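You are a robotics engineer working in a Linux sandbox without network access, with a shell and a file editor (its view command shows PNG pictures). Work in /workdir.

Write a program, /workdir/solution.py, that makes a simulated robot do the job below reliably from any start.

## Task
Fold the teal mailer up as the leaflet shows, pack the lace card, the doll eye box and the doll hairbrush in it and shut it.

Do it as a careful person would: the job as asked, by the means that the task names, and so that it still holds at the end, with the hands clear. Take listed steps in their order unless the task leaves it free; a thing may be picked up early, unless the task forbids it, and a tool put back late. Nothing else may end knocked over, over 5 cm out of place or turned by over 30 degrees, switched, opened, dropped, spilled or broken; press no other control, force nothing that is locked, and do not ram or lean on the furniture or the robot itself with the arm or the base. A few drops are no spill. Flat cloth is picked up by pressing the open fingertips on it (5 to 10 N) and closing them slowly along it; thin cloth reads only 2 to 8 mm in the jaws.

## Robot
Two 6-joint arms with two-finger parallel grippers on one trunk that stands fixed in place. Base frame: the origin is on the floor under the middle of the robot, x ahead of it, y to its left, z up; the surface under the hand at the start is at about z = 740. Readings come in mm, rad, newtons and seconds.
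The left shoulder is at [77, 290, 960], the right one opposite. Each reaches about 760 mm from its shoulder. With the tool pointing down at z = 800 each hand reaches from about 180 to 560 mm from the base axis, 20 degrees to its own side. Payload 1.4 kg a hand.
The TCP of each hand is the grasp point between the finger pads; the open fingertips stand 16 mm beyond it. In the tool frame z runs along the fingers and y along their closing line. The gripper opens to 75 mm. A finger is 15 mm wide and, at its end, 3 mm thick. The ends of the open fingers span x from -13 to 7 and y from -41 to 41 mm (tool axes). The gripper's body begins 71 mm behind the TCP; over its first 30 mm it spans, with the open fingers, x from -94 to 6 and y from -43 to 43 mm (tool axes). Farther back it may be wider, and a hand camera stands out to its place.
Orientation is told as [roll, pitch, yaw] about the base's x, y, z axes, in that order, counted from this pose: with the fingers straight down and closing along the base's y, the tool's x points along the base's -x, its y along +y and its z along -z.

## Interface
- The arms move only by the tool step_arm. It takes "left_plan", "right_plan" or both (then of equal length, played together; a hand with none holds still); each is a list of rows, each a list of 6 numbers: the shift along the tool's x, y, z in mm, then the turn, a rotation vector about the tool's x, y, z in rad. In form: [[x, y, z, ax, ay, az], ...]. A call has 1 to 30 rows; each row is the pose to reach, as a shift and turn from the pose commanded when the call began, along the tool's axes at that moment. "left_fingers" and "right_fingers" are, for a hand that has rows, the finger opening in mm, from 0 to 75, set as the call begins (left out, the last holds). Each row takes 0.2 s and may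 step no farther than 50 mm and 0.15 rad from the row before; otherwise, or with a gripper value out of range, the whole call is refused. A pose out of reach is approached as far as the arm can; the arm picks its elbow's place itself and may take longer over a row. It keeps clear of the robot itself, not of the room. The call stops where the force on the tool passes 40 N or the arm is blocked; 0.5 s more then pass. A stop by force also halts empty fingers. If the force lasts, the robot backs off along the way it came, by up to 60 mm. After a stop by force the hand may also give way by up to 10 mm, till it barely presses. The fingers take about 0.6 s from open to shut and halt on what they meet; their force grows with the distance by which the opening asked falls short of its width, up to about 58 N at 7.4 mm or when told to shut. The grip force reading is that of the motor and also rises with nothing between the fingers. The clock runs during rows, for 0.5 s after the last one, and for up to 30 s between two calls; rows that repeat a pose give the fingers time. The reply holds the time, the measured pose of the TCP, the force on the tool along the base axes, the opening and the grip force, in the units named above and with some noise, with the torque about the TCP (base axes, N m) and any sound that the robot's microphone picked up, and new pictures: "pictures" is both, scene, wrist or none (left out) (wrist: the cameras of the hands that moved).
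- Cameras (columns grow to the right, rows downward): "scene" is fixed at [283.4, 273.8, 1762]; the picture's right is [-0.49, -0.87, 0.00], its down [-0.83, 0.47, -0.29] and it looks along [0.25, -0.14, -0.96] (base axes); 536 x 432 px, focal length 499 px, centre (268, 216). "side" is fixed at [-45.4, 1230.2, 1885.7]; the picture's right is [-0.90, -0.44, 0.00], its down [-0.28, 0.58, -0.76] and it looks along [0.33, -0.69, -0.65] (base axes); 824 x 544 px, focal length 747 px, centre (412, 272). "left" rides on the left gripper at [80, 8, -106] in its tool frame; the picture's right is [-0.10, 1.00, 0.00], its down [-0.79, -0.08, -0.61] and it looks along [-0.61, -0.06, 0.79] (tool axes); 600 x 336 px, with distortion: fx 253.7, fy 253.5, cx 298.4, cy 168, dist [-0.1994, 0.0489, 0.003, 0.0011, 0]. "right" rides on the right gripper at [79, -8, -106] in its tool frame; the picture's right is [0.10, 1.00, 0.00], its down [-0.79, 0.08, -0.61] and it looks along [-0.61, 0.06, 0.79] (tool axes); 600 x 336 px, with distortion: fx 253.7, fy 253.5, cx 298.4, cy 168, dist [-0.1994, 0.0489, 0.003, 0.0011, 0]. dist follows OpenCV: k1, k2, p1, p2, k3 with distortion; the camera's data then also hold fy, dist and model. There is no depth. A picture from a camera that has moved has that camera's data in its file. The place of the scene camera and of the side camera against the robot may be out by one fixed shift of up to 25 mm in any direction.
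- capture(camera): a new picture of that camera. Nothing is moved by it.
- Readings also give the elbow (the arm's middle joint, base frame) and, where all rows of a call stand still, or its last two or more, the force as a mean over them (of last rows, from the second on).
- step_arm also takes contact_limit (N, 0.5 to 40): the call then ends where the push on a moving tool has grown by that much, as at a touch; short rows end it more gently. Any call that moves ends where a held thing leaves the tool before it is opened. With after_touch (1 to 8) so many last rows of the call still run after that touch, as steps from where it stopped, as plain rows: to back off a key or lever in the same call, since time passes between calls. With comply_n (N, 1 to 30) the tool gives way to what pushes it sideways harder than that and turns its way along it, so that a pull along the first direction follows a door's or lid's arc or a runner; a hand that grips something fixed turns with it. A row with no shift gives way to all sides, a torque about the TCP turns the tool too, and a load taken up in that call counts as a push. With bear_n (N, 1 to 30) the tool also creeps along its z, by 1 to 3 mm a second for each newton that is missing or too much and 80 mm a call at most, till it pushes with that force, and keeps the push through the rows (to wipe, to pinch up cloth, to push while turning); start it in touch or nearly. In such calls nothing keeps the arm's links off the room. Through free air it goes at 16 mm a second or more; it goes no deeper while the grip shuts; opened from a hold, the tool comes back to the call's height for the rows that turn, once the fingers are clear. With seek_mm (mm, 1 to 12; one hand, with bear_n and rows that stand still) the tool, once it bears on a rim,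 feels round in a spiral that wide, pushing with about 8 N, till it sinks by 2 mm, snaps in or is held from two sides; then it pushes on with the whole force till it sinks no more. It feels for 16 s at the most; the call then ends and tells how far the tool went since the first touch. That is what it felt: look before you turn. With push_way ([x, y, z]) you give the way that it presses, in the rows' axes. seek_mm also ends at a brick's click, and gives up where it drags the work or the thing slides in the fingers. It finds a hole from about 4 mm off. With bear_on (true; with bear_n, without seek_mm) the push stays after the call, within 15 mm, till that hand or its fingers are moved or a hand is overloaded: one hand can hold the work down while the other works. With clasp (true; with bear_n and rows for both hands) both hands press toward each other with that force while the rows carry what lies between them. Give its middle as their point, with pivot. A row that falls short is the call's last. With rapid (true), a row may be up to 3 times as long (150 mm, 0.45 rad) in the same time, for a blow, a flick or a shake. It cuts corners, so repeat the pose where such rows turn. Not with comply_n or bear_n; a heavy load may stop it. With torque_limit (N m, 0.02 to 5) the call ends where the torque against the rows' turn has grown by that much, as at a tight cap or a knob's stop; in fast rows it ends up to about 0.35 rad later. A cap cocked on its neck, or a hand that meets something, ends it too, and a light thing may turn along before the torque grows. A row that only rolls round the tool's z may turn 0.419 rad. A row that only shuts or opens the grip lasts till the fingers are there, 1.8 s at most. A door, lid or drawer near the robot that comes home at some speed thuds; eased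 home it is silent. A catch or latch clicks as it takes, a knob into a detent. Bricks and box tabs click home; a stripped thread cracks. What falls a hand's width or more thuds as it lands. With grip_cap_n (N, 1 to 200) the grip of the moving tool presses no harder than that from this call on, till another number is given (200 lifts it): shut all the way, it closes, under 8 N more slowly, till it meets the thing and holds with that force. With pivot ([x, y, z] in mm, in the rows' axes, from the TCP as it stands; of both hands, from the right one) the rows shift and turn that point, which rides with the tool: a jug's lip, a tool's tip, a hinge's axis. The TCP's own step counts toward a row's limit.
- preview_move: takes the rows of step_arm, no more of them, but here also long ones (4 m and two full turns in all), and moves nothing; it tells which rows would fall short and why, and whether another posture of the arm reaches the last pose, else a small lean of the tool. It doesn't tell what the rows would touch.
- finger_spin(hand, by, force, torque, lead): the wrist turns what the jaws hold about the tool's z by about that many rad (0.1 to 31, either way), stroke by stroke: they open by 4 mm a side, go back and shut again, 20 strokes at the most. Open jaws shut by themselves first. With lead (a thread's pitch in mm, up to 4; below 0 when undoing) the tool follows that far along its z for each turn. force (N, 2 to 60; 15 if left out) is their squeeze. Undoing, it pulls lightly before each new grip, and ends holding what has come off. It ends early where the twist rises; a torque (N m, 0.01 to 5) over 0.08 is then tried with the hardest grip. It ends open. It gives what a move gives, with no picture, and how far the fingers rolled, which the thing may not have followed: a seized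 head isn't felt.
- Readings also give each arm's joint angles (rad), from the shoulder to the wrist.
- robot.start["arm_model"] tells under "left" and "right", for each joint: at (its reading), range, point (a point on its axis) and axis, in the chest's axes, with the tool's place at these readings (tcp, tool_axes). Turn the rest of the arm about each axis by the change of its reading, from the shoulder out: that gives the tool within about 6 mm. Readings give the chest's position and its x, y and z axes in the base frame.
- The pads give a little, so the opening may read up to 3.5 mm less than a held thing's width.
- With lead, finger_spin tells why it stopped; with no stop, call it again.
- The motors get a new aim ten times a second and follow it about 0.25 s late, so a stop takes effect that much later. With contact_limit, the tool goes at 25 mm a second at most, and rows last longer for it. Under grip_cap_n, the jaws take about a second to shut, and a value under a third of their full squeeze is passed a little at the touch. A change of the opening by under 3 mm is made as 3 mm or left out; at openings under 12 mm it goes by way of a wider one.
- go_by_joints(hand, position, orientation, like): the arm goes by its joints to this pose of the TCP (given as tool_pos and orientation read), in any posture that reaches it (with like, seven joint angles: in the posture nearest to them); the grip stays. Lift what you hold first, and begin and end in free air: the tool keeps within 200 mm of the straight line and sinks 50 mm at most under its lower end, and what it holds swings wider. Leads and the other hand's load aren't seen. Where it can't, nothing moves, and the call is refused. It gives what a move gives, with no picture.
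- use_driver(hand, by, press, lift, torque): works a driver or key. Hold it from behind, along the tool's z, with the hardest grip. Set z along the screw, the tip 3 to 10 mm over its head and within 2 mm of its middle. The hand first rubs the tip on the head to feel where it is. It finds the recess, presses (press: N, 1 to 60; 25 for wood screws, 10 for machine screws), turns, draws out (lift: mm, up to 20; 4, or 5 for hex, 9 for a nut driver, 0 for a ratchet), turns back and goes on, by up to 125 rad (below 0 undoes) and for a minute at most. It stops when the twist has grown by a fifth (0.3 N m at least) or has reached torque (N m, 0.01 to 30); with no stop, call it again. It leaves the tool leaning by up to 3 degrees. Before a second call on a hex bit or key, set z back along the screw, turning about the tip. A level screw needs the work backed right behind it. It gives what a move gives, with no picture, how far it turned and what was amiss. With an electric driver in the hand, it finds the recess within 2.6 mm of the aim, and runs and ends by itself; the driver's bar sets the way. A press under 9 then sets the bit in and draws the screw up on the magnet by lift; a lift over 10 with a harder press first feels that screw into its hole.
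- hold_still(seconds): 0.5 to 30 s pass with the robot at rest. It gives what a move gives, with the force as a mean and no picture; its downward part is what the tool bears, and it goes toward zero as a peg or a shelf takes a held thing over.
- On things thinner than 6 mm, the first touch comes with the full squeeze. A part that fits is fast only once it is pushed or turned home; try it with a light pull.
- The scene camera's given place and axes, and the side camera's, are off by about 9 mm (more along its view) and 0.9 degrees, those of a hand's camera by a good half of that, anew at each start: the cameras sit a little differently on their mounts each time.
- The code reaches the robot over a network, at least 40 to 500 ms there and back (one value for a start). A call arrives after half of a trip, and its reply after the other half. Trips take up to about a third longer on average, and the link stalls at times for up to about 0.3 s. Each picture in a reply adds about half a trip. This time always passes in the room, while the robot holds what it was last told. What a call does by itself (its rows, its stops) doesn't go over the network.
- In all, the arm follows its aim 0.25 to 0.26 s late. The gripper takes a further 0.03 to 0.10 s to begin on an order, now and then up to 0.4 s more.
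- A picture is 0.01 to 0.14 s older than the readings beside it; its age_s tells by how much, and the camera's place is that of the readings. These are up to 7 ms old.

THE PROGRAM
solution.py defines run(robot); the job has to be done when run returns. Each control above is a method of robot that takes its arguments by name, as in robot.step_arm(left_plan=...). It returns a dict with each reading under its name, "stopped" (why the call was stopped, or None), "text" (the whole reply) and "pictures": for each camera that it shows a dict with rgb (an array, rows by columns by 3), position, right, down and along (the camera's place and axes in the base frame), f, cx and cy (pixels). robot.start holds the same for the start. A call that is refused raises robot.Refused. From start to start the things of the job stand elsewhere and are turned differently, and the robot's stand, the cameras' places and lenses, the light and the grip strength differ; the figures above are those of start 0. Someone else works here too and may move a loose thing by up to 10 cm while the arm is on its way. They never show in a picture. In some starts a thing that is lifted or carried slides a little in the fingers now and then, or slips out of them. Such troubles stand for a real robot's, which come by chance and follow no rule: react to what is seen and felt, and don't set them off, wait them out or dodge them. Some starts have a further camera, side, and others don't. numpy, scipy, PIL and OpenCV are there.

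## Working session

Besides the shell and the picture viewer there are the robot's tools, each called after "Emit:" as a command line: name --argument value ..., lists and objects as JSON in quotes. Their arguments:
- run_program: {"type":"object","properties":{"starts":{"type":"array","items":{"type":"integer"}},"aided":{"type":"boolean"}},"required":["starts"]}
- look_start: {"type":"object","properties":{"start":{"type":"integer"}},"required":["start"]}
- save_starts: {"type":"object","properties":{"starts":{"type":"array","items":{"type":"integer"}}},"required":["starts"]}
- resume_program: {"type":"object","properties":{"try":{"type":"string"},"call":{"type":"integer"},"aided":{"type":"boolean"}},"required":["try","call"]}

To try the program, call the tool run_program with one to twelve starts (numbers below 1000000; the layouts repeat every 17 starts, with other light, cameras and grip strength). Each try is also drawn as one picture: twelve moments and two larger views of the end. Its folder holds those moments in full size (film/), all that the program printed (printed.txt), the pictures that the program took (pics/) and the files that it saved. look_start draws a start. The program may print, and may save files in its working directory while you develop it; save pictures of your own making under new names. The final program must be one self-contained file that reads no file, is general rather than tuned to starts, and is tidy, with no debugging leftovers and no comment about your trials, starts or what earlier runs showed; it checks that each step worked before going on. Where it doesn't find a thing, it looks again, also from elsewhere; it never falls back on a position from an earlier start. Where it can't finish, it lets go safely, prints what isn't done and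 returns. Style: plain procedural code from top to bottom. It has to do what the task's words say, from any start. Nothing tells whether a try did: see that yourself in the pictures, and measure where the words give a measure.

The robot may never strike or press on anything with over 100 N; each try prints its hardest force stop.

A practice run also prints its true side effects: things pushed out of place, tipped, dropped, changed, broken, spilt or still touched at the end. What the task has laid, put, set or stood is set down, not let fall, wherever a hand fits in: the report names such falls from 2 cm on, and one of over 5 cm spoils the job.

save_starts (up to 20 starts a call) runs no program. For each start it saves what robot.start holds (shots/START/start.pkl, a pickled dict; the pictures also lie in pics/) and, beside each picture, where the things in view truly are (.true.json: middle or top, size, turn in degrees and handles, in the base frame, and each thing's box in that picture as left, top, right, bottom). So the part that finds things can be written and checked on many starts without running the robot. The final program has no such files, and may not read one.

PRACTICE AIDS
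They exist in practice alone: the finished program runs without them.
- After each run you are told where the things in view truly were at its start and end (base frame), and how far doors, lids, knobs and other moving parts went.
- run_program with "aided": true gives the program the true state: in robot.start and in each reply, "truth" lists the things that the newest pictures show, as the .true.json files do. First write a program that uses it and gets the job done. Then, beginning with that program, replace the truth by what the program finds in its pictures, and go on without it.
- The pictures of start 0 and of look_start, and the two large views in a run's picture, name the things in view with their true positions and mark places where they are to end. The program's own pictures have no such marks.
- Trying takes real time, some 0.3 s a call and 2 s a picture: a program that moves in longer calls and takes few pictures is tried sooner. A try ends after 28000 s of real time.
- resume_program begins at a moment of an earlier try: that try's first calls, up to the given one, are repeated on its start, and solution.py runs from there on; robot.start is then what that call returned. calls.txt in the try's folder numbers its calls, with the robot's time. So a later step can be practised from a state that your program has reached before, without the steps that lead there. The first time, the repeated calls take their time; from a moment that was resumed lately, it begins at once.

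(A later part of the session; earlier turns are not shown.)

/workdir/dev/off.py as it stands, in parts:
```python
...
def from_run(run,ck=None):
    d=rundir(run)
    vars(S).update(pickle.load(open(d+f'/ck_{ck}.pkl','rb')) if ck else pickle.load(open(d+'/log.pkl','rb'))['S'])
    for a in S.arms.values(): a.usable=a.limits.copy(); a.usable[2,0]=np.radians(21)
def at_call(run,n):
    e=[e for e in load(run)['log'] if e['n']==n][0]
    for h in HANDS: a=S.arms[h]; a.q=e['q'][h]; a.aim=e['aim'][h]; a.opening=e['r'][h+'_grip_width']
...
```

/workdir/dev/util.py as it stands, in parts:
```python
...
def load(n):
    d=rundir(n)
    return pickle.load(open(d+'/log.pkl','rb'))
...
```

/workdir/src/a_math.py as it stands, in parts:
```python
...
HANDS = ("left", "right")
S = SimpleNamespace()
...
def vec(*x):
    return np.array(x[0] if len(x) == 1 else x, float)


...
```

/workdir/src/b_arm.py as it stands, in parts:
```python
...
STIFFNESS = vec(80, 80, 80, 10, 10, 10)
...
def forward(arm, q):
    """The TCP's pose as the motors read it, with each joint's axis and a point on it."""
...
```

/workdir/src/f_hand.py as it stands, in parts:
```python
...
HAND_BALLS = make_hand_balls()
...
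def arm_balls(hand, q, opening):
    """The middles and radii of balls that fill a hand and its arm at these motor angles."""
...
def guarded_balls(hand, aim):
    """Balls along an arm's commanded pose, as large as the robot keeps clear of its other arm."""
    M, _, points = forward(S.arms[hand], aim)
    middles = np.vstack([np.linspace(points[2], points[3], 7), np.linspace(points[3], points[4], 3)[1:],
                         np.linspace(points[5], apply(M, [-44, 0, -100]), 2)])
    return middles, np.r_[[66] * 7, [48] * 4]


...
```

```bash
cd /workdir && cat src/k_lid.py src/l_run.py dev/harness.py dev/off.py dev/lg.py dev/show.py
```

```text
# ---------------------------------------------------------------- the lid

LID_PLACE = vec(395, 85, np.radians(-6))


def wall_grip(hand, clear=False):
    """The pose of a hand astride its own side wall, or clear above it; once the wing is folded it keeps to the front."""
    pitch, u, low, high = (44, -26, 58, 165) if S.mailer.angles[f"{hand} wing"] > 45 else (32, -4, 42, 102)
    return tip_at(slanted(pitch, 0, 180), spot(u, 94.5 * SIDES[hand], high if clear else low))


def hold_side(hand, goal):
    """Takes hold of the hand's own side wall, slides the mailer to a place by it and presses it down."""
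    travel(hand, wall_grip(hand, clear=True), 40)
    make_sure(hand)
    follow(hand, [wall_grip(hand)], step=10)
    settle(hand)
    follow(hand, [wall_grip(hand)], fingers=0, rest=6, grip_cap_n=40)
    if not 5 < S.reply[hand + "_grip_width"] < 13:
        raise Trouble(f"the {hand} fingers did not close on the side wall")
    poses = []
    for S.mailer.place in np.linspace(S.mailer.place, goal, 6)[1:]:
        poses.append(wall_grip(hand))
    follow(hand, poses, step=8)
    settle(hand)
    follow(hand, [wall_grip(hand)], push=-5 * UP)


def leave_side(hand):
    follow(hand, [wall_grip(hand)])
    follow(hand, [wall_grip(hand)], fingers=40, rest=2, grip_cap_n=200)
    follow(hand, [wall_grip(hand, clear=True)], step=10)


def slide_box(goal):
    if np.hypot(*(S.mailer.place - goal)[:2]) > 12 or abs(S.mailer.place[2] - goal[2]) > 0.08:
        hand = "right" if S.mailer.place[1] < 130 else "left"
        hold_side(hand, goal)
        leave_side(hand)
        look()


def hold_for_lid(hand):
    """Holds the mailer by a side wall where both hands reach its lid, and checks that with the free hand's camera."""
    hold_side(hand, LID_PLACE)
    look(hands=[other(hand)])


def tuck_grip(angle, opening=CARD, back=0.0):
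    """The pose of the right hand with its outer pad on the tuck, or so far back from there; it turns along up to 75 degrees."""
    pointing = vec(-0.707, 0.707, 0)
    R = panel_at("tuck", min(angle, 75))[:3, :3] @ attitude(pointing, vec(-1, 0, 0))
    inward = panel_at("tuck", min(angle, 75))[:3, 2]
    return tip_at(R, apply(panel_at("tuck", angle), (294, -42, 0)) + inward * opening / 2 - back * R[:, 2], vec(3.5, 0, 16))


def bend_tuck():
    """Takes the tuck by its right corner and turns it forward; then one pad alone pushes it farther."""
    hold_for_lid("left")
    start = S.mailer.angles["tuck"]
    travel("right", tuck_grip(start, back=70), 36)
    follow("right", [tuck_grip(start)], step=10)
    settle("right")
    follow("right", [tuck_grip(start)], fingers=0, rest=5)
    for angle in np.linspace(start, 75, 10)[1:]:
        guide("right", [tuck_grip(angle)], np.eye(3), way(1.2, 0), (2, 1, 1))
    for angle in np.linspace(75, 120, 8)[1:]:
        opening = 0.8 * (angle - 68)
        guide("right", [tuck_grip(angle, opening)], np.eye(3), way(1.2, 0, -3.8), (1.5, 1, 2), fingers=opening)
    follow("right", [tuck_grip(angle, opening) for angle in (105, 92, 80)] + [raised(tuck_grip(72, opening), 8 * UP)], step=8)
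    follow("right", [raised(tuck_grip(72, opening, 70), 10 * UP)], step=12)
    S.mailer.angles["tuck"] = 62
    stand_by("right")
    leave_side("left")


def wing_pose(side, angle):
    """The pose and opening of a hand with its front fingertip on a wing's back and the other behind the lid."""
    s = SIDES[side]
    point = apply(panel_at(f"{side} wing", angle), (192, 135 * s, -1.7))
    pointing = leaning(bearing(-s * np.interp(angle, (45, 130), (76, 90))), 55 if side == "left" else 82)
    R = attitude(pointing, np.cross(way(-1, 0), pointing))
    backward = R[:, 1] * np.sign(R[:, 1] @ way(1, 0))
    opening = np.clip((spot(62, 0, 0) - point) @ way(1, 0) + np.interp(angle, (0, 60, 90, 130, 165), (110, 50, 25, 8, 0)), 0, 75)
    return tip_at(R, point + backward * (opening / 2 + 1.7)), opening


def fold_wing(side):
    hold_for_lid(other(side))
    name, start = f"{side} wing", S.mailer.angles[f"{side} wing"]
    travel(side, raised(wing_pose(side, start - 25)[0], way(5, 40 * SIDES[side], 10)), 75)
    follow(side, [wing_pose(side, start - 20)[0], wing_pose(side, start - 6)[0]], step=8)
    for angle in np.r_[np.arange(start, 121, 10), 128, 136, 143, 150, 156, 161, 165]:
        pose, opening = wing_pose(side, angle)
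        push = np.interp(angle, (0, 100, 140), (1.3, 2, 0))
        guide(side, [pose], panel_at(name, angle)[:3, :3], (0, 0, push), (1, 1, 2), fingers=opening)
    for angle in (150, 130, 110, 90, 70):
        pose, opening = wing_pose(side, angle)
        follow(side, [pose], step=10, fingers=opening, rest=0)
    follow(side, [raised(pose, way(0, 45 * SIDES[side], 10))], step=12)
    S.mailer.angles[name] = 88
    stand_by(side)
    leave_side(other(side))


def corner_pose(lid, tuck, gap=0.0, lever=36):
    """The right hand's pose and opening with one fingertip on the lid's back and the other on the tuck, or so far off it."""
    poses, back = panel_poses(refolded({"lid": lid, "tuck": tuck})), vec(219, -40, 0)
    across = apply(inverse(poses["lid"]) @ poses["tuck"], (253 + lever, -40, 0)) - back
    tilt, opening = turn([0, np.arctan2(across[0], across[2]), 0]), min(np.linalg.norm(across) + gap, 75)
    R = tilt @ attitude(vec(-np.interp(lid, (0, 60), (0.27, 0.53)), 1, 0), vec(0, -1, 0))
    return poses["lid"] @ tip_at(R, back + tilt @ vec(5.5, 0, opening / 2)), opening


def lead_corner(lid, tuck, down, forward, gap=0.0, lever=36):
    """One step of the right hand, pushing down along the lid and forward on it with so many N."""
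    pose, opening = corner_pose(lid, tuck, gap, lever)
    guide("right", [pose], panel_at("lid", lid)[:3, :3], (-down, 0, forward), (1.5, 1.5, 3), fingers=opening)


def tuck_in():
    """Pinches the tuck against the lid and swings both down till the tuck is behind the front wall.

    The finger behind the lid leans on it first, and the hand turns about that, so that the lid cannot give way to the other finger.
    Meanwhile the left hand bears on a side wall's top.
    """
    if S.mailer.angles["lid"] < 8:
        slide_box(LID_PLACE)
    lid, tuck = S.mailer.angles["lid"], S.mailer.angles["tuck"]
    press_down("left", aimed(-90, 30, 180), spot(-15, 93.5, WALL + 4))
    first, opening = corner_pose(lid - 9, tuck, 14)
    travel("right", raised(first, way(0, -25, 30)), opening)
    follow("right", [first, corner_pose(lid - 2, tuck, 14)[0]], step=8)
    leaning_lid, pinched_lid = min(lid + 9, 51), min(lid + 22, 51)
    lead_corner((lid + leaning_lid) / 2, tuck, 0, 0.8, 14)
    lead_corner(leaning_lid, tuck, 0, 1.6, 7)
    for lid, tuck, down in np.linspace((leaning_lid, tuck, 1), (pinched_lid, 114, 3), 9):
        lead_corner(lid, tuck, down, 1.8)
    for lid in np.linspace(pinched_lid, 67, 7)[1:]:
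        lead_corner(lid, 114, 3, 2.2)
    for lid, tuck, lever, down in ((70, 106, 32, 2), (73, 90, 27, 0.5), (77, 68, 22, 0), (81, 38, 18, 0)):
        lead_corner(lid, tuck, down, 3, lever=lever)
    last = corner_pose(62, 38, lever=18)[0]
    follow("right", [last, raised(last, way(0, -25, 30))], step=8)
    S.mailer.angles.update(lid=74, tuck=100)
    lift_off("left")


def press_lid():
    def pose_at(lid, height=0):
        return resting(slanted(8, -24, 90), apply(panel_at("lid", lid), (236, 10, 0)) + height * UP)

    start = S.mailer.angles["lid"]
    travel("left", pose_at(start, 30), 0)
    make_sure("left")
    follow("left", [pose_at(start, 6)], step=8)
    guide("left", [pose_at(lid) for lid in np.linspace(start, 90, 5)], np.eye(3), -2 * UP, (1, 1, 3))
    bear("left", -7 * UP)
    S.mailer.angles.update(lid=90, tuck=88)
    lift_off("left", 50)


def shut_lid():
    """Tucks the lid in unless it is so already, and presses it home once the pictures show that."""
    def tucked():
        return S.mailer.angles["lid"] > 60 and S.mailer.angles["tuck"] > 85

    if not tucked():
        tuck_in()
        look(["lid"])
    if tucked():
        press_lid()


# ---------------------------------------------------------------- the job

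def fold(names, least, step, *arguments):
    """Repeats a step till the pictures show these folds at so many degrees or more."""
    for tries_left in range(4, -1, -1):
        if min(S.mailer.angles[name] for name in names) >= least:
            return
        if not tries_left:
            raise Trouble(f"the mailer's {names[0]} would not fold")
        try:
            step(*arguments)
        except Trouble as trouble:
            back_off(trouble)
        look(names)


def do_job():
    for name in CREASES:
        fold([name], 11, crease, name)
    fold(["back"], 66, fold_back_wall)
    fold(["front"], 66, fold_front_wall)
    for side, wall in product(("right", "left"), ("front", "back")):
        fold([f"{side} {wall} ear"], 72, fold_ear, side, wall)
    for side in HANDS:
        fold([f"{side} outer"], 80, fold_side, side)
    for name in LOOKS:
        if name not in S.packed:
            pack(name)
    for side in HANDS:
        fold([f"{side} wing"], 82, fold_wing, side)
    fold(["tuck"], 50, bend_tuck)
    fold(["lid"], 83, shut_lid)


def run(robot):
    begin(robot)
    try:
        get_ready()
        do_job()
    except Trouble as trouble:
        back_off(trouble)
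        print("Not finished:", trouble)
# ---- development harness (not part of the final program)
import pickle, os, time, json, copy, traceback
np.set_printoptions(precision=1, suppress=True, linewidth=200)
LOG=[]; NCALL=[0]; TRUTH={}; VIEWS=[]; DEBUG=set(); STOP=[None]
I=lambda x:' '.join(f'{v:.0f}' for v in x)
def tname(k): return k.replace(' wall top',' top').replace(' wall','').replace('lid wing','wing').replace('tuck flap','tuck')
short=lambda k:''.join(w[0].upper() for w in k.split()[:-1])+k.split()[-1]
_call=call
def call(name,**a):
    r=_call(name,**a); NCALL[0]+=1
    for t in r.get('truth',[]): TRUTH[tname(t['name'].replace('teal mailer ',''))]=dict(t,n=NCALL[0])
    if r.get('stopped') and 'left the tool' not in r['stopped']: print('STOPPED',NCALL[0],r['stopped'])
    for l in r['text'].split('\n'):
        if 'out of reach' in l: print('  REACH',NCALL[0],l[:6],l[55:160])
        if any(w in l.lower() for w in('sound','click','thud','heard')): print('  SOUND',NCALL[0],l)
    LOG.append(dict(n=NCALL[0],name=name,r={k:v for k,v in r.items() if k!='pictures'},true={h:true_pose(h) for h in HANDS},q={h:S.arms[h].q.copy() for h in HANDS},aim={h:S.arms[h].aim.copy() for h in HANDS},goal={h:getattr(S.arms[h],'goal',None) for h in HANDS}))
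    return r
_take=take_view
def take_view(name):
    v=_take(name); v.n=NCALL[0]; v.truth={k:t for k,t in TRUTH.items() if t['n']==NCALL[0]}
    w=copy.copy(v); del w.teal,w.bright,w.tint,w.free; w.mailer=copy.deepcopy(S.mailer); w.hands={h:true_pose(h) for h in HANDS}; w.qs={h:S.arms[h].q.copy() for h in HANDS}; w.openings={h:S.reply[h+'_grip_width'] for h in HANDS}; VIEWS.append(w); return v
def checkpoint():
    call('hold_still',seconds=0.5)
    pickle.dump({k:v for k,v in vars(S).items() if k!='robot'},open(f'ck_{NCALL[0]}.pkl','wb')); return NCALL[0]
def restore(robot):
    import glob
    for f in sorted(glob.glob('/workdir/runs/*/ck_[0-9]*.pkl'),reverse=True):
        if os.path.basename(f)!='ck_%d.pkl'%RESUME[1] or os.path.basename(os.path.dirname(f))!=RESUME[0]: continue
        vars(S).update(pickle.load(open(f,'rb'))); S.robot=robot; NCALL[0]=RESUME[1]
        for a in S.arms.values(): a.usable=a.limits.copy(); a.usable[2,0]=np.radians(21)
        if abs(robot.start['time_s']-S.reply['time_s'])>.3: print('TIME MISMATCH',robot.start['time_s'],S.reply['time_s'])
        return
    raise SystemExit('no checkpoint')
def dump(): pickle.dump(dict(log=LOG,views=VIEWS,S={k:v for k,v in vars(S).items() if k!='robot'}),open('log.pkl','wb'))
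def note(label,cams=('scene',),only=None):
    n0=NCALL[0]; [take_view(c) for c in cams]
    m=TRUTH.get('teal mailer',{}); A={k:t['now'] for k,t in TRUTH.items() if 'now' in t and t['n']>n0 and k in FOLDS}
    print(f"  {label} [{NCALL[0]}] {I(m.get('centre',[]))} y{m.get('yaw',0)+90:.0f} t{m.get('tilt')}",' '.join(f"{short(k)}={a:.0f}" for k,a in sorted(A.items()) if abs(a)>1.5 and (not only or any(o in k for o in only))))
def here(h): return apply(inverse(on_table(*S.mailer.place)),fingertip(h))
def rep(h,s,c=('side',),only=None): note(f'{s} push {I(S.arms[h].push)}|tip {I(here(h))}|lag {I(apply(S.arms[h].goal,TIP)-fingertip(h))}|w{S.reply[h+"_grip_width"]:.0f}',c,only)
SHARE=[]; _read=read_mailer
def read_mailer(*a,**k): r=_read(*a,**k); SHARE.append(r); return r
_look=look; LAST={}; LAGS={}
def look(changed=(),hands=HANDS):
    n0=NCALL[0]; SHARE.clear(); who=traceback.extract_stack(limit=2)[0].name
    try: views=_look(changed,hands)
    finally:
        m=TRUTH.get('teal mailer'); A=S.mailer.angles; p=S.mailer.place
        T={k:t['now'] for k,t in TRUTH.items() if 'now' in t and t['n']>n0 and k in FOLDS}
        off=f" off {I(p[:2]-m['centre'][:2])} {np.degrees(p[2])-90-m['yaw']:.0f}"+(f" TILT{m['tilt']}" if m.get('tilt') else '') if m and m['n']>n0 else ''
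        show=[k for k in FOLDS if k in changed or abs(A[k]-T.get(k,A[k]))>5 or abs(A[k]-LAST.get(k,0))>6]; LAST.update(A)
        print(f"{who[:9]} t{S.reply['time_s']:.0f} ({I(p[:2])} {np.degrees(p[2]):.0f}){off} s"+','.join('%.0f'%(100*s) for s in SHARE),' '.join(f"{short(k)}={A[k]:.0f}"+(f"/{T[k]:.0f}" if k in T else '') for k in show),*[f'{k[:6]}~{v:.0f}' for k,v in LAGS.items()],end=' '); LAGS.clear()
    print('ck',checkpoint() if len(hands)==2 else '-')
    if STOP[0] and STOP[0](): raise SystemExit
    return views
_sure=make_sure
def make_sure(hand):
    view=take_view(hand); f,e=rim_counts([view],[view.camera],S.mailer,PANELS,6)
    if f.sum()<.75*e.sum(): print('  sure',NCALL[0],f.sum(),e.sum())
    if f.sum()<0.45*e.sum()-10: raise Trouble("the mailer is not where it was")
_locate=locate_thing; FITS=[]
def locate_thing(view,name,middle,reach):
    f,p=_locate(view,name,middle,reach); t=TRUTH.get(name); FITS.append(f"{name[-4:]}:{view.name[0]}{100*f:.0f}"+(f"({I(p[:2]-t['centre'][:2])} {wrap(np.degrees(p[2])-t['yaw'],360 if 'brush' in name else 180):.0f})" if t else '')); return f,p
def flush(label):
    print(' ',label,*FITS); FITS.clear()
_find=find_things
def find_things(*a,**k):
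    try: _find(*a,**k)
    finally: flush('find')
_pick=pick_up
def pick_up(name,grasp):
    try: _pick(name,grasp)
    finally: flush(f"pick[{NCALL[0]}] c{grasp.cost:.1f} p{grasp.pitch} t{grasp.turn} w{S.reply['right_grip_width']:.0f}")
_back=back_off
def back_off(trouble):
    print('  at',NCALL[0],[f.name for f in traceback.extract_tb(trouble.__traceback__)][1:],end=' '); _back(trouble)
_ready=get_ready
def get_ready():
    _ready(); print('ready',len(S.sightings),'station',I(S.station),'ck',checkpoint())
_run=run; RESUME=None
def run(robot):
    t=time.time()
    try:
        if RESUME: restore(robot); main()
        else: _run(robot)
    except SystemExit: pass
    except Trouble as e: print('TROUBLE',e)
    finally: dump(); print('real',round(time.time()-t),'cpu',round(time.process_time()),'sim',S.reply['time_s'])
def main(): do_job()
_guide=guide; WATCH=dict(every=0,cams=('scene',),only=None,n=0)
def guide(hand,poses,axes,pushes,most,step=8,fingers=None):
    c=len(poses)
    for pose,R,push in zip(poses,np.broadcast_to(axes,(c,3,3)),np.broadcast_to(pushes,(c,3))):
        _guide(hand,[pose],R,push,most,step,fingers); WATCH['n']+=1
        who=[f.name for f in traceback.extract_stack() if f.name not in('sweep','guide','lead_side')][-1]; LAGS[who]=max(LAGS.get(who,0),np.linalg.norm(apply(pose,TIP)-fingertip(hand)))
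        if WATCH['every'] and (WATCH['n']-1)%WATCH['every']==0: rep(hand,hand[0],WATCH['cams'],WATCH['only'])
def end_of(side,label,cams=('scene','side')):
    n0=NCALL[0]
    for c in cams:
        take_view(c)
        if all(TRUTH.get(f'{side} {k}',{}).get('n',0)>n0 for k in('outer','top','inner')): break
    A={k:TRUTH[k]['now'] for k in FOLDS if k in TRUTH and TRUTH[k]['n']>n0 and 'now' in TRUTH[k]}; g=lambda k:A.get(f'{side} {k}',np.nan)
    o,t,i=np.radians([g('outer'),g('top'),g('inner')]); v=73*np.cos(o)+7*np.cos(o+t)+70.2*np.cos(o+t+i); z=73*np.sin(o)+7*np.sin(o+t)+70.2*np.sin(o+t+i)
    print(f"  {label} [{NCALL[0]}] o{g('outer'):.0f} t{g('top'):.0f} i{g('inner'):.0f} end {v+7:.1f} {z-2.8:.1f} | tip {I(here(side))} w{S.reply[side+'_grip_width']:.1f} g{S.reply[side+'_grip_force']:.0f} F{I(S.reply[side+'_contact_force'])} clicks {S.clicks}")
# offline access to the program's code
import sys; sys.path.insert(0,'/workdir/dev')
from util import rundir,load,wr,grid,proj,rect
import pickle,glob,copy,time
for _f in sorted(glob.glob('/workdir/src/*.py')): exec(compile(open(_f).read(),_f,'exec'))
np.set_printoptions(precision=1, suppress=True, linewidth=200)
def nominal():
    d=pickle.load(open('/workdir/shots/0/start.pkl','rb'))
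    S.stand=np.zeros(6); S.arms={h:make_arm(d,h) for h in HANDS}; S.obstacles=[]; S.reply=d; S.things={}
    for h in HANDS: S.arms[h].q=posture(h,PARKED[h]); S.arms[h].goal=PARKED[h]
def check(hand,pose,opening,angles=None,label='',skip=(),mate=None):
    """prints reach margin and clearances of a pose"""
    if angles: S.mailer.angles.update(angles)
    arm=S.arms[hand]; q=posture(hand,pose)
    if q is None: print(label,'UNREACHABLE',pose[:3,3],pose[:3,2]*10); return None
    arm.q=q; arm.opening=opening; m,r=arm_balls(hand,q,opening); n=len(HAND_BALLS); body=np.r_[~FINGERTIP,np.ones(len(r)-n,bool)]
    g=panel_gaps(vec(list(panel_poses(S.mailer).values())),m[body],r[body]).min(1); names=list(PANELS)
    o=[i for i in np.argsort(g) if names[i] not in skip][:2]
    mm,mr=arm_balls(other(hand),S.arms[other(hand)].q,S.arms[other(hand)].opening)
    mg=np.minimum(q-arm.limits[:,0],arm.limits[:,1]-q)
    print(label,'q',np.degrees(q).round().astype(int),'lim %d'%np.degrees(mg.min()),'table %d'%(m[body,2]-r[body]-TABLE).min(),'plat %d'%box_gaps(PLATFORM,m[:-3],r[:-3]).min(),'mate %d'%(cdist(m,mm)-r[:,None]-mr).min(),' '.join('%s %d'%(names[i],g[i]) for i in o),'ymin %d'%(m[:n+3,1]-r[:n+3]).min() if hand=='right' else '')
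    return q
def held(name,angles,point,pointing,side):
    m=SimpleNamespace(place=S.mailer.place,angles={**S.mailer.angles,**angles})
    return panel_poses(m)[name]@frame(attitude(vec(pointing),vec(side)),point)
def stats(hand,pose,opening):
    arm=S.arms[hand]; q=posture(hand,pose)
    if q is None: return None
    m,r=arm_balls(hand,q,opening); n=len(HAND_BALLS); body=np.r_[HAND_BALLS[:,2]<-35,np.ones(len(r)-n,bool)]
    return np.degrees(np.minimum(q-arm.limits[:,0],arm.limits[:,1]-q).min()),(m[body,2]-r[body]-TABLE).min(),box_gaps(PLATFORM,m[:-3],r[:-3]).min()
def search(LB,spots,idx,n=3,hand='right',heads=range(30,121,15),leans=(25,38,50,57)):
  for u,v in spots:
    res=[]
    for hd in heads:
     for lean in leans:
      for c in range(0,360,30):
        pose=resting(aimed(hd,lean,c),spot(u,v,CARD)); st=stats(hand,pose,0)
        if st is None or st[0]<15 or st[1]<12 or st[2]<35: continue
        m,r=arm_balls(hand,posture(hand,pose),0); keep=np.r_[~FINGERTIP,np.ones(len(r)-len(FINGERTIP),bool)]
        g=min(panel_gaps(P,m[keep],r[keep])[idx].min() for P,_ in LB); g2=min((cdist(m,lm)-r[:,None]-lr).min() for _,(lm,lr) in LB)
        res.append((int(min(g,g2-5)),u,v,hd,lean,c,np.round(st),int(g),int(g2)))
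    res.sort(key=lambda r:-r[0]); [print(r) for r in res[:n]]
def shot(hand,pose,op=0): return (vec(list(panel_poses(S.mailer).values())),arm_balls(hand,posture(hand,pose),op))
def gaps(shots,skip={}):
    """shots: list of (angles, {hand:(pose,opening)}); returns dict of worst gaps"""
    out={}
    def put(k,v): out[k]=min(out.get(k,999),v)
    names=list(PANELS)
    for ang,hands in shots:
        P=vec(list(panel_poses(SimpleNamespace(place=S.mailer.place,angles={**S.mailer.angles,**ang})).values())); B={}
        G={}
        for h,(pose,op,*push) in hands.items():
            arm=S.arms[h]; key=(h,pose.tobytes(),op)
            if key not in CACHE:
                q=posture(h,pose); CACHE[key]=None if q is None else (q,arm_balls(h,q,op))
                if q is not None: arm.q=q
            if CACHE[key] is None: put(h+' reach',-99); continue
            q,(m,r)=CACHE[key]; B[h]=(m,r); n=len(HAND_BALLS); aim=q
            if push:
                M,ax,pt=forward(arm,q); aim=q+np.cross(ax,apply(M,TIP)-pt)@push[0]/1000/STIFFNESS
                ma,ra=arm_balls(h,aim,op); put(h+' plat aim',box_gaps(PLATFORM,ma[:-3],ra[:-3]).min()-20); put(h+' lim aim',np.degrees(np.minimum(aim-arm.limits[:,0],arm.limits[:,1]-aim).min())+5)
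            G[h]=guarded_balls(h,aim)
            put(h+' lim',np.degrees(np.minimum(q-arm.limits[:,0],arm.limits[:,1]-q).min()))
            body=np.r_[HAND_BALLS[:,2]<-35,np.ones(len(r)-n,bool)]
            put(h+' table',(m[body,2]-r[body]-TABLE).min()); put(h+' plat',box_gaps(PLATFORM,m[:-3],r[:-3]).min()-20)
            for k,b in OBST.items(): put(h+' '+k,box_gaps(b,m,r).min()-8)
            g=panel_gaps(P,m,r)
            for i,nm in enumerate(names): put(h+':'+nm,(g[i][body].min()+5 if nm in skip.get(h,()) else g[i].min()))
        if len(B)==2: put('guard',balls_gap(G['left'],G['right'])+5); put('mate',(cdist(B['left'][0],B['right'][0])-B['left'][1][:,None]-B['right'][1]).min())
    return out
CACHE={}; OBST={}
def worst(g,n=5): return ' '.join('%s %d;'%(k,v) for k,v in sorted(g.items(),key=lambda kv:kv[1])[:n])
def climb(f,x,step,n=300,seed=0,lo=None,hi=None):
    rnd=np.random.default_rng(seed); x=vec(x); step=vec(step)
    def sc(x):
        v=vec(list(f(x).values())); return -4*np.log(np.exp(-np.clip(v,-99,200)/4).sum())
    b=sc(x)
    for i in range(n):
        y=x+step*rnd.normal(size=len(x))*(rnd.random(len(x))<.4)*(1-.7*i/n)
        if lo is not None: y=np.clip(y,lo,hi)
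        s=sc(y)
        if s>b: x,b=y,s
    CACHE.clear(); return x,b

def dev_view(v):
    v=copy.copy(v); return develop(v,[arm_balls(h,v.qs[h],v.openings[h]) for h in HANDS])
def tname(k): return k.replace(' wall top',' top').replace(' wall','').replace('lid wing','wing').replace('tuck flap','tuck')
def overlay(v,cam=None,mailer=None,s=2,reach=1.5):
    cam=v.camera if cam is None else cam; mailer=mailer or S.mailer
    im=(255*(v.picture['rgb']/255)**.8*(.7+.3*v.free[...,None])).astype(np.uint8); im=cv2.resize(im,None,fx=s,fy=s,interpolation=cv2.INTER_CUBIC)
    for nm,P in panel_poses(mailer).items():
        o=PANELS[nm].outline; Q=np.vstack([np.linspace(a,b,8) for a,b in zip(o,np.roll(o,-1,0))]); Q=apply(P,np.c_[Q,np.full(len(Q),CARD/2)])
        if (unit(Q-cam[:3,3])@cam[:3,2]).min()>.4: cv2.polylines(im,[np.round((project(v.picture,cam,Q)+.5)*s-.5).astype(np.int32)],True,(255,0,255),1)
    r=find_rims(v,cam,mailer,reach)
    for p,t in zip(r.seen,r.trust): cv2.circle(im,np.round((p+.5)*s-.5).astype(int).tolist(),1,(255,255,0) if t==1 else (255,0,0),-1)
    return im[::-1,::-1] if v.name in HANDS else im
def shot_truth(s):
    import json
    T={}
    for f in glob.glob(f'/workdir/shots/{s}/pics/*.true.json'):
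        dd=json.load(open(f)); dd=dd if isinstance(dd,list) else dd.get('things',dd)
        for t in dd: T[t['name']]=t
    return T
STATIONS=[(525,-258),(425,-208),(475,-208),(475,-208),(475,-408),(475,-358),(425,-258),(475,-258),(475,-258),(525,-308),(475,-208),(525,-308),(525,-408),(425,-208),(425,-208),(425,-308),(425,-358)]
def layout(s):
    nominal(); T=shot_truth(s); S.station=vec(STATIONS[s]); m=T['teal mailer']
    S.obstacles=[(vec(lo)+(*S.station,TABLE),vec(hi)+(*S.station,TABLE),r) for lo,hi,r in FURNITURE]
    S.mailer=make_mailer(m['centre'][0]-3.5,m['centre'][1]+4,np.radians(m['yaw']+90))
    S.things={k:vec(*T[k]['centre'][:2],np.radians(T[k]['yaw'])) for k in LOOKS}
    for h in HANDS: S.arms[h].aim=S.arms[h].q
BOXED=dict(front=88,back=88,**{f'{s} {n}':90 for s in SIDES for n in ('outer','top','inner','front ear','back ear')},**{'left wing':27})
def from_run(run,ck=None):
    d=rundir(run)
    vars(S).update(pickle.load(open(d+f'/ck_{ck}.pkl','rb')) if ck else pickle.load(open(d+'/log.pkl','rb'))['S'])
    for a in S.arms.values(): a.usable=a.limits.copy(); a.usable[2,0]=np.radians(21)
def at_call(run,n):
    e=[e for e in load(run)['log'] if e['n']==n][0]
    for h in HANDS: a=S.arms[h]; a.q=e['q'][h]; a.aim=e['aim'][h]; a.opening=e['r'][h+'_grip_width']
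def why(hand,q,opening=0):
    m,r=arm_balls(hand,q,opening); mate=S.arms[other(hand)]; g=panel_gaps(vec(list(panel_poses(S.mailer).values())),m,r).min(1)
    d={'table':(m[:,2]-TABLE-r).min(),**dict(zip(PANELS,g)),**{n:(cdist(thing_balls(n,p),m)-r).min()-THING_BALL for n,p in S.things.items()},'mate':balls_gap((m,r),arm_balls(other(hand),mate.q,mate.opening))-10,
       'guard':balls_gap(guarded_balls(hand,q),guarded_balls(other(hand),mate.aim))+10,'plat':box_gaps(PLATFORM,m[:-3],r[:-3]).min()-15,**{f'obst{i}':box_gaps(b,m,r).min() for i,b in enumerate(S.obstacles)}}
    return worst(d,5)
# lg.py run hand lo hi [ck]: tip in the mailer's frame (of checkpoint ck), error, force
exec(open('/workdir/dev/off.py').read())
L=load(sys.argv[1]); h=sys.argv[2]; lo,hi=int(sys.argv[3]),int(sys.argv[4]); B=np.eye(4); B[2,3]=-740
if len(sys.argv)>5:
    r,c=sys.argv[5].split(':'); from_run(r,c); B=inverse(on_table(*S.mailer.place))
I=lambda x:' '.join('%d'%round(v) for v in x)
for e in L['log']:
    if lo<=e['n']<=hi and e['name']!='capture':
        t=apply(B@e['true'][h],TIP); g=apply(B@e['goal'][h],TIP); r=e['r']
        print(e['n'],'tip',I(t),'| err',I(t-g),'| rot %d'%np.degrees(np.linalg.norm(rotvec_of(e['true'][h][:3,:3].T@e['goal'][h][:3,:3]))),'| F',I(r[h+'_contact_force']),'| w',r[h+'_grip_width'],(r['stopped'] or '')[:60],'CLICK'*r['text'].count('click'))
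import sys; sys.path.insert(0,'/workdir/dev')
from util import *
if __name__=='__main__':
    # show.py run cols scale crop(x0,y0,x1,y1|-) n | lo-hi[:cam] ...
    V=load(sys.argv[1])['views']; cols=int(sys.argv[2]); sc=float(sys.argv[3]); crop=sys.argv[4]; ims=[]
    for a in sys.argv[5:]:
        r=a.split(':'); lo,hi=map(int,(r[0].split('-')*2)[:2])
        for v in V:
            if lo<=v.n<=hi and (len(r)<2 or v.name in r[1]):
                im=v.picture['rgb']
                if v.name in('left','right'): im=im[::-1,::-1]
                if crop!='-': x0,y0,x1,y1=map(int,crop.split(',')); im=im[y0:y1,x0:x1]
                im=cv2.resize(im,None,fx=sc,fy=sc,interpolation=cv2.INTER_CUBIC if sc>1 else cv2.INTER_AREA); im=(255*(im/255)**.8).astype(np.uint8)
                cv2.putText(im,f'{v.n} {v.name}',(3,14),0,.5,(255,255,0),1); ims.append(im)
    wr('a',grid(ims,cols))
```

```bash
cd /workdir && cat runs/082_start0/printed.txt | cut -c1-220 && python3 dev/lg.py 82.0 right 556 612 82.0:556
```

```text
  find card:s75(8 9 0) card:r75(8 9 2) card:r70(8 10 2)  box:s72(9 6 2)  box:r86(8 7 0)  box:r54(160 70 23) rush:s89(9 10 1) rush:r94(9 12 1) rush:r92(9 13 1)
ready 24 station 538 -247 ck 97
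  pick[106] c0.0 p29 t0 w40  box:r72(9 5 0)
clear_way t223 (428 170 13) off 8 2 1 s98  ck 124
  find card:l64(7 6 2) card:r14(21 171 -48) card:s74(8 9 0)  box:l88(7 6 -2)  box:r17(126 258 -47)  box:s44(112 42 -86) rush:l90(7 6 -2) rush:r5(-25 168 -15) rush:s89(9 10 1)
slide_bla t270 (385 115 3) off 8 1 1 s91  ck 142
slide_bla t301 (380 113 0) off 8 1 1 s92  ck 160
fold t338 (380 113 0) off 9 1 1 s91 Rinner=16/16 ck 181
fold t371 (380 112 0) off 8 1 1 s91 front=18/17 ck 202
fold t408 (380 111 0) off 9 1 1 s91 Linner=23/23 ck 223
fold t446 (380 111 1) off 9 1 1 s91 Lwing=28/27 ck 244
fold t553 (362 107 5) off 9 1 1 s83 back=82/82 LBear=0/-8 RBear=-0/-8 lift_b~7 bend_b~9 ck 307
slide_bla t602 (393 118 2) off 8 2 1 s88 LBear=0/-8 RBear=-0/-8 ck 327
fold t666 (395 119 1) off 9 2 1 s90 front=81/80 LBear=-0/-8 RFear=0/-7 RBear=-1/-8 rub_up~11 fold_f~7 ck 364
fold t729 (396 119 1) off 9 2 1 s94 LBear=-0/-7 RFear=86/88 RBear=-1/-7 fold_e~8 ck 393
fold t787 (396 118 1) off 8 1 1 s95 back=68/69 LBear=-0/-7 RBear=83/84 fold_e~6 ck 421
fold t846 (396 119 1) off 8 2 1 s96 LFear=86/88 LBear=-1/-7 fold_e~7 ck 448
fold t904 (395 118 1) off 8 1 1 s97 LBear=86/87 fold_e~6 ck 476
  SOUND 536 heard: click, click
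fold t1040 (395 120 1) off 9 2 1 s94 front=91/90 back=87/88 Louter=91/90 Ltop=90/89 Linner=90/90 raise_~6 pull_w~1 latch_~7 releas~13 ck 556
STOPPED 598 stopped in row 2 (right hand): the force on the tool passed its limit at 40 N (the readings are from after the stop); the commanded pose is now the measured one
  at 598 ['fold_side', 'latch_side', 'press', 'follow', 'send'] Backing off: stopped in row 2 (right hand): the force on the tool passed its limit at 40 N (the readings are from after the stop); the commanded pose is now
fold t1138 (394 119 -1) off 8 0 1 s90 RFear=87/99 Router=9/12 Rtop=34/12 Rinner=73/92 raise_~15 latch_~47 ck 610
STOPPED 630 stopped in row 4 (right hand): the force on the tool passed its limit at 40 N (the readings are from after the stop); the commanded pose is now the measured one
  at 630 ['fold_side', 'latch_side', 'guide', 'guide', 'follow', 'send'] Backing off: stopped in row 4 (right hand): the force on the tool passed its limit at 40 N (the readings are from after the stop); the commanded po
fold t1205 (399 121 2) off 8 1 1 s94 RFear=87/98 Router=50/51 Rtop=4/12 Rinner=102/94 raise_~29 latch_~43 ck 642
  at 642 ['fold_side', 'slide_blank', 'drag'] Backing off: neither hand gets at the blank
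fold t1215 (400 121 2) off 8 1 1 s93 RFear=87/98 Router=50/51 Rtop=33/12 Rinner=73/94 ck 649
  at 649 ['fold_side', 'slide_blank', 'drag'] Backing off: neither hand gets at the blank
fold t1226 (400 121 2) off 9 1 1 s93 RFear=87/98 Router=50/51 Rtop=33/12 Rinner=73/94 ck 656
  at 656 ['do_job', 'fold'] Backing off: the mailer's right outer would not fold
Not finished: the mailer's right outer would not fold
real 658 cpu 70 sim 1231.7
556 tip -42 -161 227 | err 0 0 -3 | rot 0 | F 3 4 1 | w 0.0  
557 tip -43 -161 227 | err 0 0 -3 | rot 0 | F 4 3 1 | w 0.0  
559 tip -43 -161 227 | err 0 -1 -3 | rot 0 | F 3 3 1 | w 0.0  
560 tip -43 -161 227 | err 0 -1 -3 | rot 0 | F 2 2 1 | w 0.0  
561 tip -14 -254 28 | err -2 0 -5 | rot 0 | F 0 0 1 | w 0.0  
562 tip -12 -242 2 | err 0 1 -3 | rot 0 | F -3 -1 2 | w 0.0  
563 tip -10 -237 19 | err 2 2 1 | rot 0 | F -2 -1 -1 | w 0.0  
564 tip -10 -231 36 | err 2 3 2 | rot 0 | F -3 0 -2 | w 0.0  
565 tip -11 -221 54 | err 1 4 1 | rot 1 | F 0 -2 -2 | w 0.0  
566 tip -11 -212 72 | err 1 1 1 | rot 1 | F 1 -2 -3 | w 0.0  
567 tip -13 -192 91 | err -1 -1 -2 | rot 0 | F -1 -2 -2 | w 0.0  
568 tip -15 -172 107 | err -3 2 1 | rot 1 | F 5 0 0 | w 0.0  
569 tip -14 -155 117 | err -2 2 1 | rot 1 | F 3 -1 0 | w 0.0  
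570 tip -12 -136 125 | err 0 3 2 | rot 1 | F 4 0 -1 | w 0.0  
571 tip -11 -120 129 | err 1 1 2 | rot 0 | F 1 0 -2 | w 0.0  
572 tip -10 -99 130 | err 2 3 1 | rot 1 | F -5 -4 0 | w 0.0  
573 tip -10 -82 130 | err 2 3 2 | rot 1 | F -3 -4 0 | w 0.0  
574 tip -11 -68 127 | err 1 2 2 | rot 0 | F -5 -5 0 | w 0.0  
575 tip -11 -55 120 | err 1 0 1 | rot 0 | F -4 -6 0 | w 0.0  
576 tip -11 -50 114 | err 1 -1 2 | rot 0 | F -3 -6 0 | w 0.0  
577 tip -10 -46 107 | err 2 -2 3 | rot 0 | F -5 -7 0 | w 0.0  
578 tip -11 -46 104 | err 1 7 4 | rot 2 | F 5 6 1 | w 18.0  
579 tip -9 -53 104 | err 2 9 5 | rot 2 | F 4 5 3 | w 36.0  
580 tip -9 -69 101 | err 1 2 4 | rot 0 | F 2 4 2 | w 54.0  
581 tip -10 -82 95 | err 0 -4 0 | rot 0 | F 1 0 3 | w 69.8  
582 tip -9 -85 82 | err 1 -8 -3 | rot 1 | F -1 -2 3 | w 69.8  
583 tip -10 -82 75 | err 1 -7 1 | rot 1 | F -1 -5 5 | w 67.3  
584 tip -10 -82 74 | err 1 -10 11 | rot 2 | F -2 -5 8 | w 63.4  
585 tip -9 -85 73 | err -6 -11 20 | rot 3 | F -3 -2 18 | w 55.8  
586 tip -8 -89 71 | err -12 -14 26 | rot 4 | F -10 -1 24 | w 50.8  
587 tip -7 -92 70 | err -19 -15 34 | rot 5 | F -12 -1 29 | w 45.0  
588 tip 2 -91 72 | err -12 -12 42 | rot 4 | F -13 -2 20 | w 45.0  
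589 tip 4 -91 70 | err -10 -10 45 | rot 4 | F -13 -2 30 | w 45.4  
590 tip 5 -102 69 | err -9 -8 49 | rot 6 | F -9 -2 25 | w 20.2  
591 tip 6 -117 51 | err -8 -22 -18 | rot 4 | F -1 -3 2 | w 15.8  
592 tip 7 -103 29 | err -7 -9 -22 | rot 3 | F 0 -2 4 | w 0.0  
593 tip 8 -103 24 | err -6 -8 -5 | rot 2 | F -2 -3 20 | w 0.0  
594 tip 4 -102 9 | err -10 -8 -15 | rot 2 | F -5 -6 17 | w 0.0  
595 tip 5 -104 8 | err -9 -10 -3 | rot 2 | F -5 -5 27 | w 0.0  
596 tip 4 -105 6 | err -10 -11 -5 | rot 3 | F -6 -6 28 | w 0.0  
597 tip 5 -103 8 | err -9 -8 -3 | rot 2 | F -3 -2 27 | w 0.0  
598 tip 6 -94 6 | err -8 1 -5 | rot 1 | F -2 0 3 | w 14.8 stopped in row 2 (right hand): the force on the tool passed  
599 tip 7 -95 6 | err -7 -1 -5 | rot 1 | F -2 0 2 | w 14.8  
600 tip 7 -95 6 | err -7 -1 -5 | rot 1 | F -1 0 2 | w 14.8  
601 tip 7 -95 6 | err 0 0 0 | rot 0 | F -1 0 2 | w 14.8  
602 tip -8 -101 48 | err -2 -6 -5 | rot 1 | F 0 0 -1 | w 15.1  
603 tip -7 -100 49 | err -1 -5 -4 | rot 1 | F 0 -1 -1 | w 15.1  
604 tip 32 -83 412 | err 75 76 182 | rot 41 | F -3 -2 -6 | w 15.1  
605 tip -38 -164 227 | err 4 -5 -3 | rot 1 | F 0 1 2 | w 0.0  
606 tip -38 -164 227 | err 4 -5 -3 | rot 1 | F 0 1 2 | w 0.0  
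610 tip -40 -165 226 | err 3 -6 -4 | rot 1 | F 1 0 1 | w 0.0  
611 tip -40 -165 225 | err 3 -6 -5 | rot 1 | F 0 0 1 | w 0.0  
```

```bash
cd /workdir && cat runs/082_start2/printed.txt | cut -c1-220; cat runs/082_start5/printed.txt | cut -c1-220; ls runs | tail -30; du -sh runs; df -h /workdir | tail -1
```

```text
  find card:s76(-16 -8 -2) card:r71(-15 -10 -2) card:r47(39 83 49)  box:s59(-13 -5 -2)  box:r36(98 -82 -51)  box:r29(262 -188 13) rush:s86(-12 -9 -2) rush:r41(-112 -179 178) rush:r49(31 10 71)
ready 24 station 457 -217 ck 97
  pick[105] c0.0 p22 t180 w40  box:r75(-13 -7 -4)
clear_way t234 (391 247 -20) off -0 -13 -2 s97  ck 122
  find card:l44(64 -51 83) card:r32(-199 64 56) card:s36(-201 208 62)  box:l82(-10 -17 85)  box:r1(-284 4 58)  box:s64(-17 -12 -3) rush:l58(133 -266 -173) rush:r68(-15 -4 2) rush:s86(-13 -10 0) card:r71(-14 -11 -2)
  pick[132] c0.0 p29 t0 w44 card:r66(-15 -7 -2)
clear_way t311 (391 247 -20) off -1 -13 -2 s97  ck 148
  find card:l54(6 10 57) card:r31(-312 312 36) card:s73(-22 -10 1)  box:l85(-14 -10 -3)  box:r1(-283 4 58)  box:s64(-17 -12 -3) rush:l57(73 -170 -36) rush:r71(-15 -5 2) rush:s86(-13 -10 0)
  pick[154] c0.0 p29 t180 w14 rush:r86(-10 -9 -2)
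clear_way t366 (390 247 -20) off -1 -13 -2 s97  ck 170
  find card:l44(-48 198 57) card:r35(-315 271 31) card:s73(-23 -11 1)  box:l85(-12 -13 -3)  box:r2(-278 59 72)  box:s65(-17 -12 -3) rush:l59(318 -152 114) rush:r43(-32 183 -173) rush:s44(199 -45 -118)
slide_bla t416 (376 122 -3) off -4 -12 -2 s92  ck 189
slide_bla t451 (379 111 0) off -5 -11 -2 s94  ck 207
fold t492 (380 110 0) off -5 -12 -2 s94 Rinner=13/14 ck 228
fold t529 (379 110 0) off -5 -12 -2 s95 front=18/17 ck 249
fold t570 (379 109 0) off -5 -12 -2 s95 Linner=22/23 ck 269
STOPPED 278 stopped in row 9 (left hand): the arm was blocked (hand on something outside); the commanded pose is now the measured one
  at 278 ['crease', 'pinch_up', 'follow', 'send'] Backing off: stopped in row 9 (left hand): the arm was blocked (hand on something outside); the commanded pose is now the measured one
fold t605 (379 107 -1) off -5 -12 -2 s94 Lwing=1/0 ck 288
fold t648 (379 108 -1) off -5 -11 -2 s94 Lwing=25/25 ck 309
fold t767 (353 98 7) off -5 -12 -1 s85 back=82/82 LBear=0/-8 Lwing=33/34 RBear=-0/-8 lift_b~8 bend_b~15 ck 372
slide_bla t824 (390 116 1) off -4 -13 -2 s93 LBear=0/-8 RBear=-0/-8 ck 392
fold t894 (390 116 1) off -4 -13 -2 s92 front=17/18 LBear=-0/-8 RBear=-1/-8 rub_up~14 fold_f~26 ck 429
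fold t968 (390 116 1) off -4 -12 -2 s92 front=17/18 LBear=-0/-7 RBear=-1/-8 rub_up~15 fold_f~29 ck 467
fold t1042 (391 116 1) off -4 -12 -2 s95 front=16/18 LBear=-0/-7 RBear=-1/-7 rub_up~13 fold_f~28 ck 505
fold t1112 (391 116 1) off -5 -12 -2 s95 front=17/18 LBear=-1/-7 RBear=-1/-7 rub_up~13 fold_f~28 ck 542
  at 542 ['do_job', 'fold'] Backing off: the mailer's front would not fold
Not finished: the mailer's front would not fold
real 529 cpu 66 sim 1116.3
  find card:s74(-3 5 1) card:r81(-1 5 1) card:r78(-3 4 1)  box:s64(-6 7 2)  box:r84(-3 6 0)  box:r85(-4 4 4) rush:s86(-3 5 0) rush:r92(-1 4 0) rush:r93(-2 5 0)
ready 24 station 472 -352 ck 97
slide_bla t187 (381 106 -1) off -1 -0 1 s99  ck 115
fold t220 (381 106 -1) off -0 0 1 s99 Rinner=15/16 ck 136
fold t249 (380 106 -1) off -1 -0 -0 s98 front=18/16 ck 157
fold t283 (380 106 -1) off -1 0 1 s99 Linner=23/22 ck 176
fold t317 (379 105 -1) off -0 0 -0 s99 Lwing=21/20 ck 197
  REACH 198 right  an: row 7 (row 7: the arm would meet the other arm; short by 11.0 mm and 0.035 rad)
real 171 cpu 21 sim 321.8
Traceback (most recent call last):
  File "solution.py", line 2144, in run
    else: _run(robot)
          ~~~~^^^^^^^
  File "solution.py", line 2056, in run
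    do_job()
    ~~~~~~^^
  File "solution.py", line 2037, in do_job
    fold(["back"], 66, fold_back_wall)
    ~~~~^^^^^^^^^^^^^^^^^^^^^^^^^^^^^^
  File "solution.py", line 2028, in fold
    step(*arguments)
    ~~~~^^^^^^^^^^^^
  File "solution.py", line 1453, in fold_back_wall
    press_down("right", aimed(30, 37, 275), spot(-20, 57, CARD), force=13)
    ~~~~~~~~~~^^^^^^^^^^^^^^^^^^^^^^^^^^^^^^^^^^^^^^^^^^^^^^^^^^^^^^^^^^^^
  File "solution.py", line 1265, in press_down
    travel(hand, raised(pose, 28 * UP), opening)
    ~~~~~~^^^^^^^^^^^^^^^^^^^^^^^^^^^^^^^^^^^^^^
  File "solution.py", line 1106, in travel
    return send({hand: aims}, {hand: fingers})
  File "solution.py", line 247, in send
    jump(hand, true_pose(hand))
    ~~~~^^^^^^^^^^^^^^^^^^^^^^^
  File "solution.py", line 307, in jump
    return call("go_by_joints", hand=hand, position=arm.commanded[:3, 3].tolist(), orientation=angles.tolist(),
  File "solution.py", line 2069, in call
    r=_call(name,**a); NCALL[0]+=1
  File "solution.py", line 198, in call
    reply = getattr(S.robot, name)(**arguments)
Refused: it found no way there; nothing moved
054_start5
055_start5
056_start5
058_start14
059_start14
060_start14
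061_start14
062_start14
063_start14
064_start14
065_start14
066_start14
067_start14
068_start14
069_start14
070_start14
071_start14
072_start14
073_start14
074_start14
075_start14
076_start14
077_start14
078_start14
079_start14
080_start14
081_start14
082_start0
082_start2
082_start5
3.2G	runs
/dev/vda        252G  4.7G   77G   6% /
```

```bash
cd /workdir && cat > tmp/g1.py <<'E'
exec(open('/workdir/dev/off.py').read())
np.set_printoptions(precision=1, suppress=True, linewidth=200)
for run in ('82.0','82.2','82.5'):
    D=load(run); from_run(run); L=D['log']
    st=[(e['n'],e['r']['stopped'][:70]) for e in L if e['r'].get('stopped')]
    print(run,st)
    first=st[0][0] if st else 9999
    for h in HANDS:
        arm=S.arms[h]; X=[];Y=[]
        for e in L:
            if e['name']=='hold_still' and e['n']<first:
                r=e['r']; M,ax,pt=forward(arm,e['q'][h]); J=np.vstack([np.cross(ax,M[:3,3]-pt).T/1000,ax.T])
                tau=J.T@np.r_[r[h+'_contact_force'],r[h+'_torque']]
                X.append(tau); Y.append(e['aim'][h]-e['q'][h])
        X=vec(X);Y=vec(Y)
        print(h,len(X),'K',[round(float((X[:,i]@X[:,i])/(X[:,i]@Y[:,i])),1) for i in range(6)],'res mrad',1000*(Y+X/STIFFNESS).std(0),'mean',1000*(Y+X/STIFFNESS).mean(0),'|lag|',1000*np.median(abs(Y),0))
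E
python3 tmp/g1.py
```

```text
82.0 [(525, 'stopped in row 6 (left hand): the held thing left the tool; the comman'), (598, 'stopped in row 2 (right hand): the force on the tool passed its limit '), (630, 'stopped in row 4 (right hand): the force on the tool passed its limit ')]
left 55 K [-255.3, -644.0, -107.0, -884.2, 68.9, -27.5] res mrad [ 4.5 10.4  5.6 50.6 16.3  9.8] mean [-1.9 -3.9 -2.1 -2.9 -2.7 -3.8] |lag| [2.7 9.  6.8 7.7 5.8 8. ]
right 55 K [-164.9, 827.0, -102.1, 280.7, -76.1, -63.0] res mrad [ 4.  13.7  8.1 68.7 11.1 11.1] mean [-1.1 -2.3 -6.4 -1.3 -3.7 -2.1] |lag| [ 3.6 12.1 10.5  9.6  7.9  4.7]
82.2 [(278, 'stopped in row 9 (left hand): the arm was blocked (hand on something o')]
left 44 K [-138.3, 244.1, -136.6, -3812.4, 745.6, -40.3] res mrad [ 3.2 11.1  6.1 52.2 11.   8.8] mean [-1.5 -1.  -1.1  4.6 -3.2 -0.8] |lag| [3.3 8.  5.  4.8 7.8 5.8]
right 44 K [-191.3, 2317.9, -117.7, 246.5, 114.5, -67.7] res mrad [ 4.2 14.9  8.5 78.6 13.3 13.8] mean [ 0.2 -4.2 -0.2 -6.9 -2.6  1.8] |lag| [ 2.7 12.4  9.3  3.5  6.1  9.1]
82.5 []
left 37 K [-184.0, 281.9, -109.9, 493.7, 130.0, -32.0] res mrad [ 3.8 12.4  5.4 62.3 13.8  8.5] mean [ -2.2  -4.9  -1.7 -12.4  -5.4  -3. ] |lag| [3.1 8.2 5.2 5.1 5.8 5.7]
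right 37 K [-207.3, -262.0, -109.7, 1015.4, -132.6, -36.6] res mrad [ 4.  13.2  5.1 63.9 13.6  9.9] mean [ 0.5 -2.4 -0.9 -2.8  3.2  0.3] |lag| [ 2.5 12.7  7.9  6.1  6.1  5.4]
```

```bash
cd /workdir && cat > tmp/g2.py <<'E'
exec(open('/workdir/dev/off.py').read())
D=load('82.5'); from_run('82.5'); L=D['log']
for e in L[-2:]:
    print(e['n'],e['name'],[l for l in e['r']['text'].split('\n') if 'reach' in l])
    for h in HANDS: print(h,e['true'][h][:3,3],np.degrees(e['q'][h]),np.degrees(e['aim'][h]))
e=L[-1]; at_call('82.5',e['n'])
B={h:guarded_balls(h,e['q'][h]) for h in HANDS}
d=cdist(B['left'][0],B['right'][0]); g=d-B['left'][1][:,None]-B['right'][1]; print(g.round()); 
A={h:arm_balls(h,e['q'][h],0) for h in HANDS}; g=cdist(A['left'][0],A['right'][0])-A['left'][1][:,None]-A['right'][1]; i,j=np.unravel_index(g.argmin(),g.shape); print(g.min(),i,j,len(HAND_BALLS),HAND_BALLS[min(i,len(HAND_BALLS)-1)],HAND_BALLS[min(j,len(HAND_BALLS)-1)])
E
python3 tmp/g2.py; tail -3 runs/082_start5/calls.txt | cut -c1-1500
```

```text
197 hold_still []
left [338.3 269.3 986. ] [  9.    2.  100.   79.4  79.2 -99.1] [  8.6   1.6 100.2  79.8  78.7 -99.6]
right [340.2 -57.8 981.5] [ 42.8  22.6  75.3  77.9  81.1 -69.9] [ 43.   23.4  75.   78.   81.4 -69.7]
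198 step_arm ['right hand out of reach, approached as far as the arm can: row 7 (row 7: the arm would meet the other arm; short by 11.0 mm and 0.035 rad)']
left [338.2 269.4 985.9] [  9.    1.9 100.1  79.3  79.2 -99.1] [  8.6   1.6 100.2  79.8  78.7 -99.6]
right [375.8  91.2 857.9] [ 58.5  41.7  77.7  37.2 101.2 -50.5] [ 67.1  53.9  79.4  15.6 112.4 -39.8]
[[308. 281. 256. 235. 217. 204. 196. 219. 229. 264. 285.]
 [297. 267. 240. 216. 195. 179. 168. 190. 199. 238. 260.]
 [290. 258. 228. 201. 178. 158. 144. 164. 173. 215. 237.]
 [286. 253. 221. 191. 165. 142. 125. 143. 151. 196. 218.]
 [287. 252. 218. 187. 157. 132. 111. 127. 133. 182. 204.]
 [292. 256. 221. 187. 156. 128. 104. 118. 122. 174. 195.]
 [302. 264. 228. 194. 161. 131. 104. 117. 119. 171. 191.]
 [320. 281. 243. 206. 170. 136. 104. 111. 107. 159. 176.]
 [325. 284. 244. 205. 167. 129.  94.  93.  82. 132. 146.]
 [308. 267. 226. 186. 147. 108.  71.  66.  52. 100. 115.]
 [305. 264. 223. 182. 141. 101.  62.  52.  32.  77.  89.]]
54.84990880731225 55 91 91 [-80.  10. -62.  10.   1.] [  88.    0. -113.   22.    0.]
196 317.7 s capture
197 319.7 s hold_still
198 321.8 s step_arm
```

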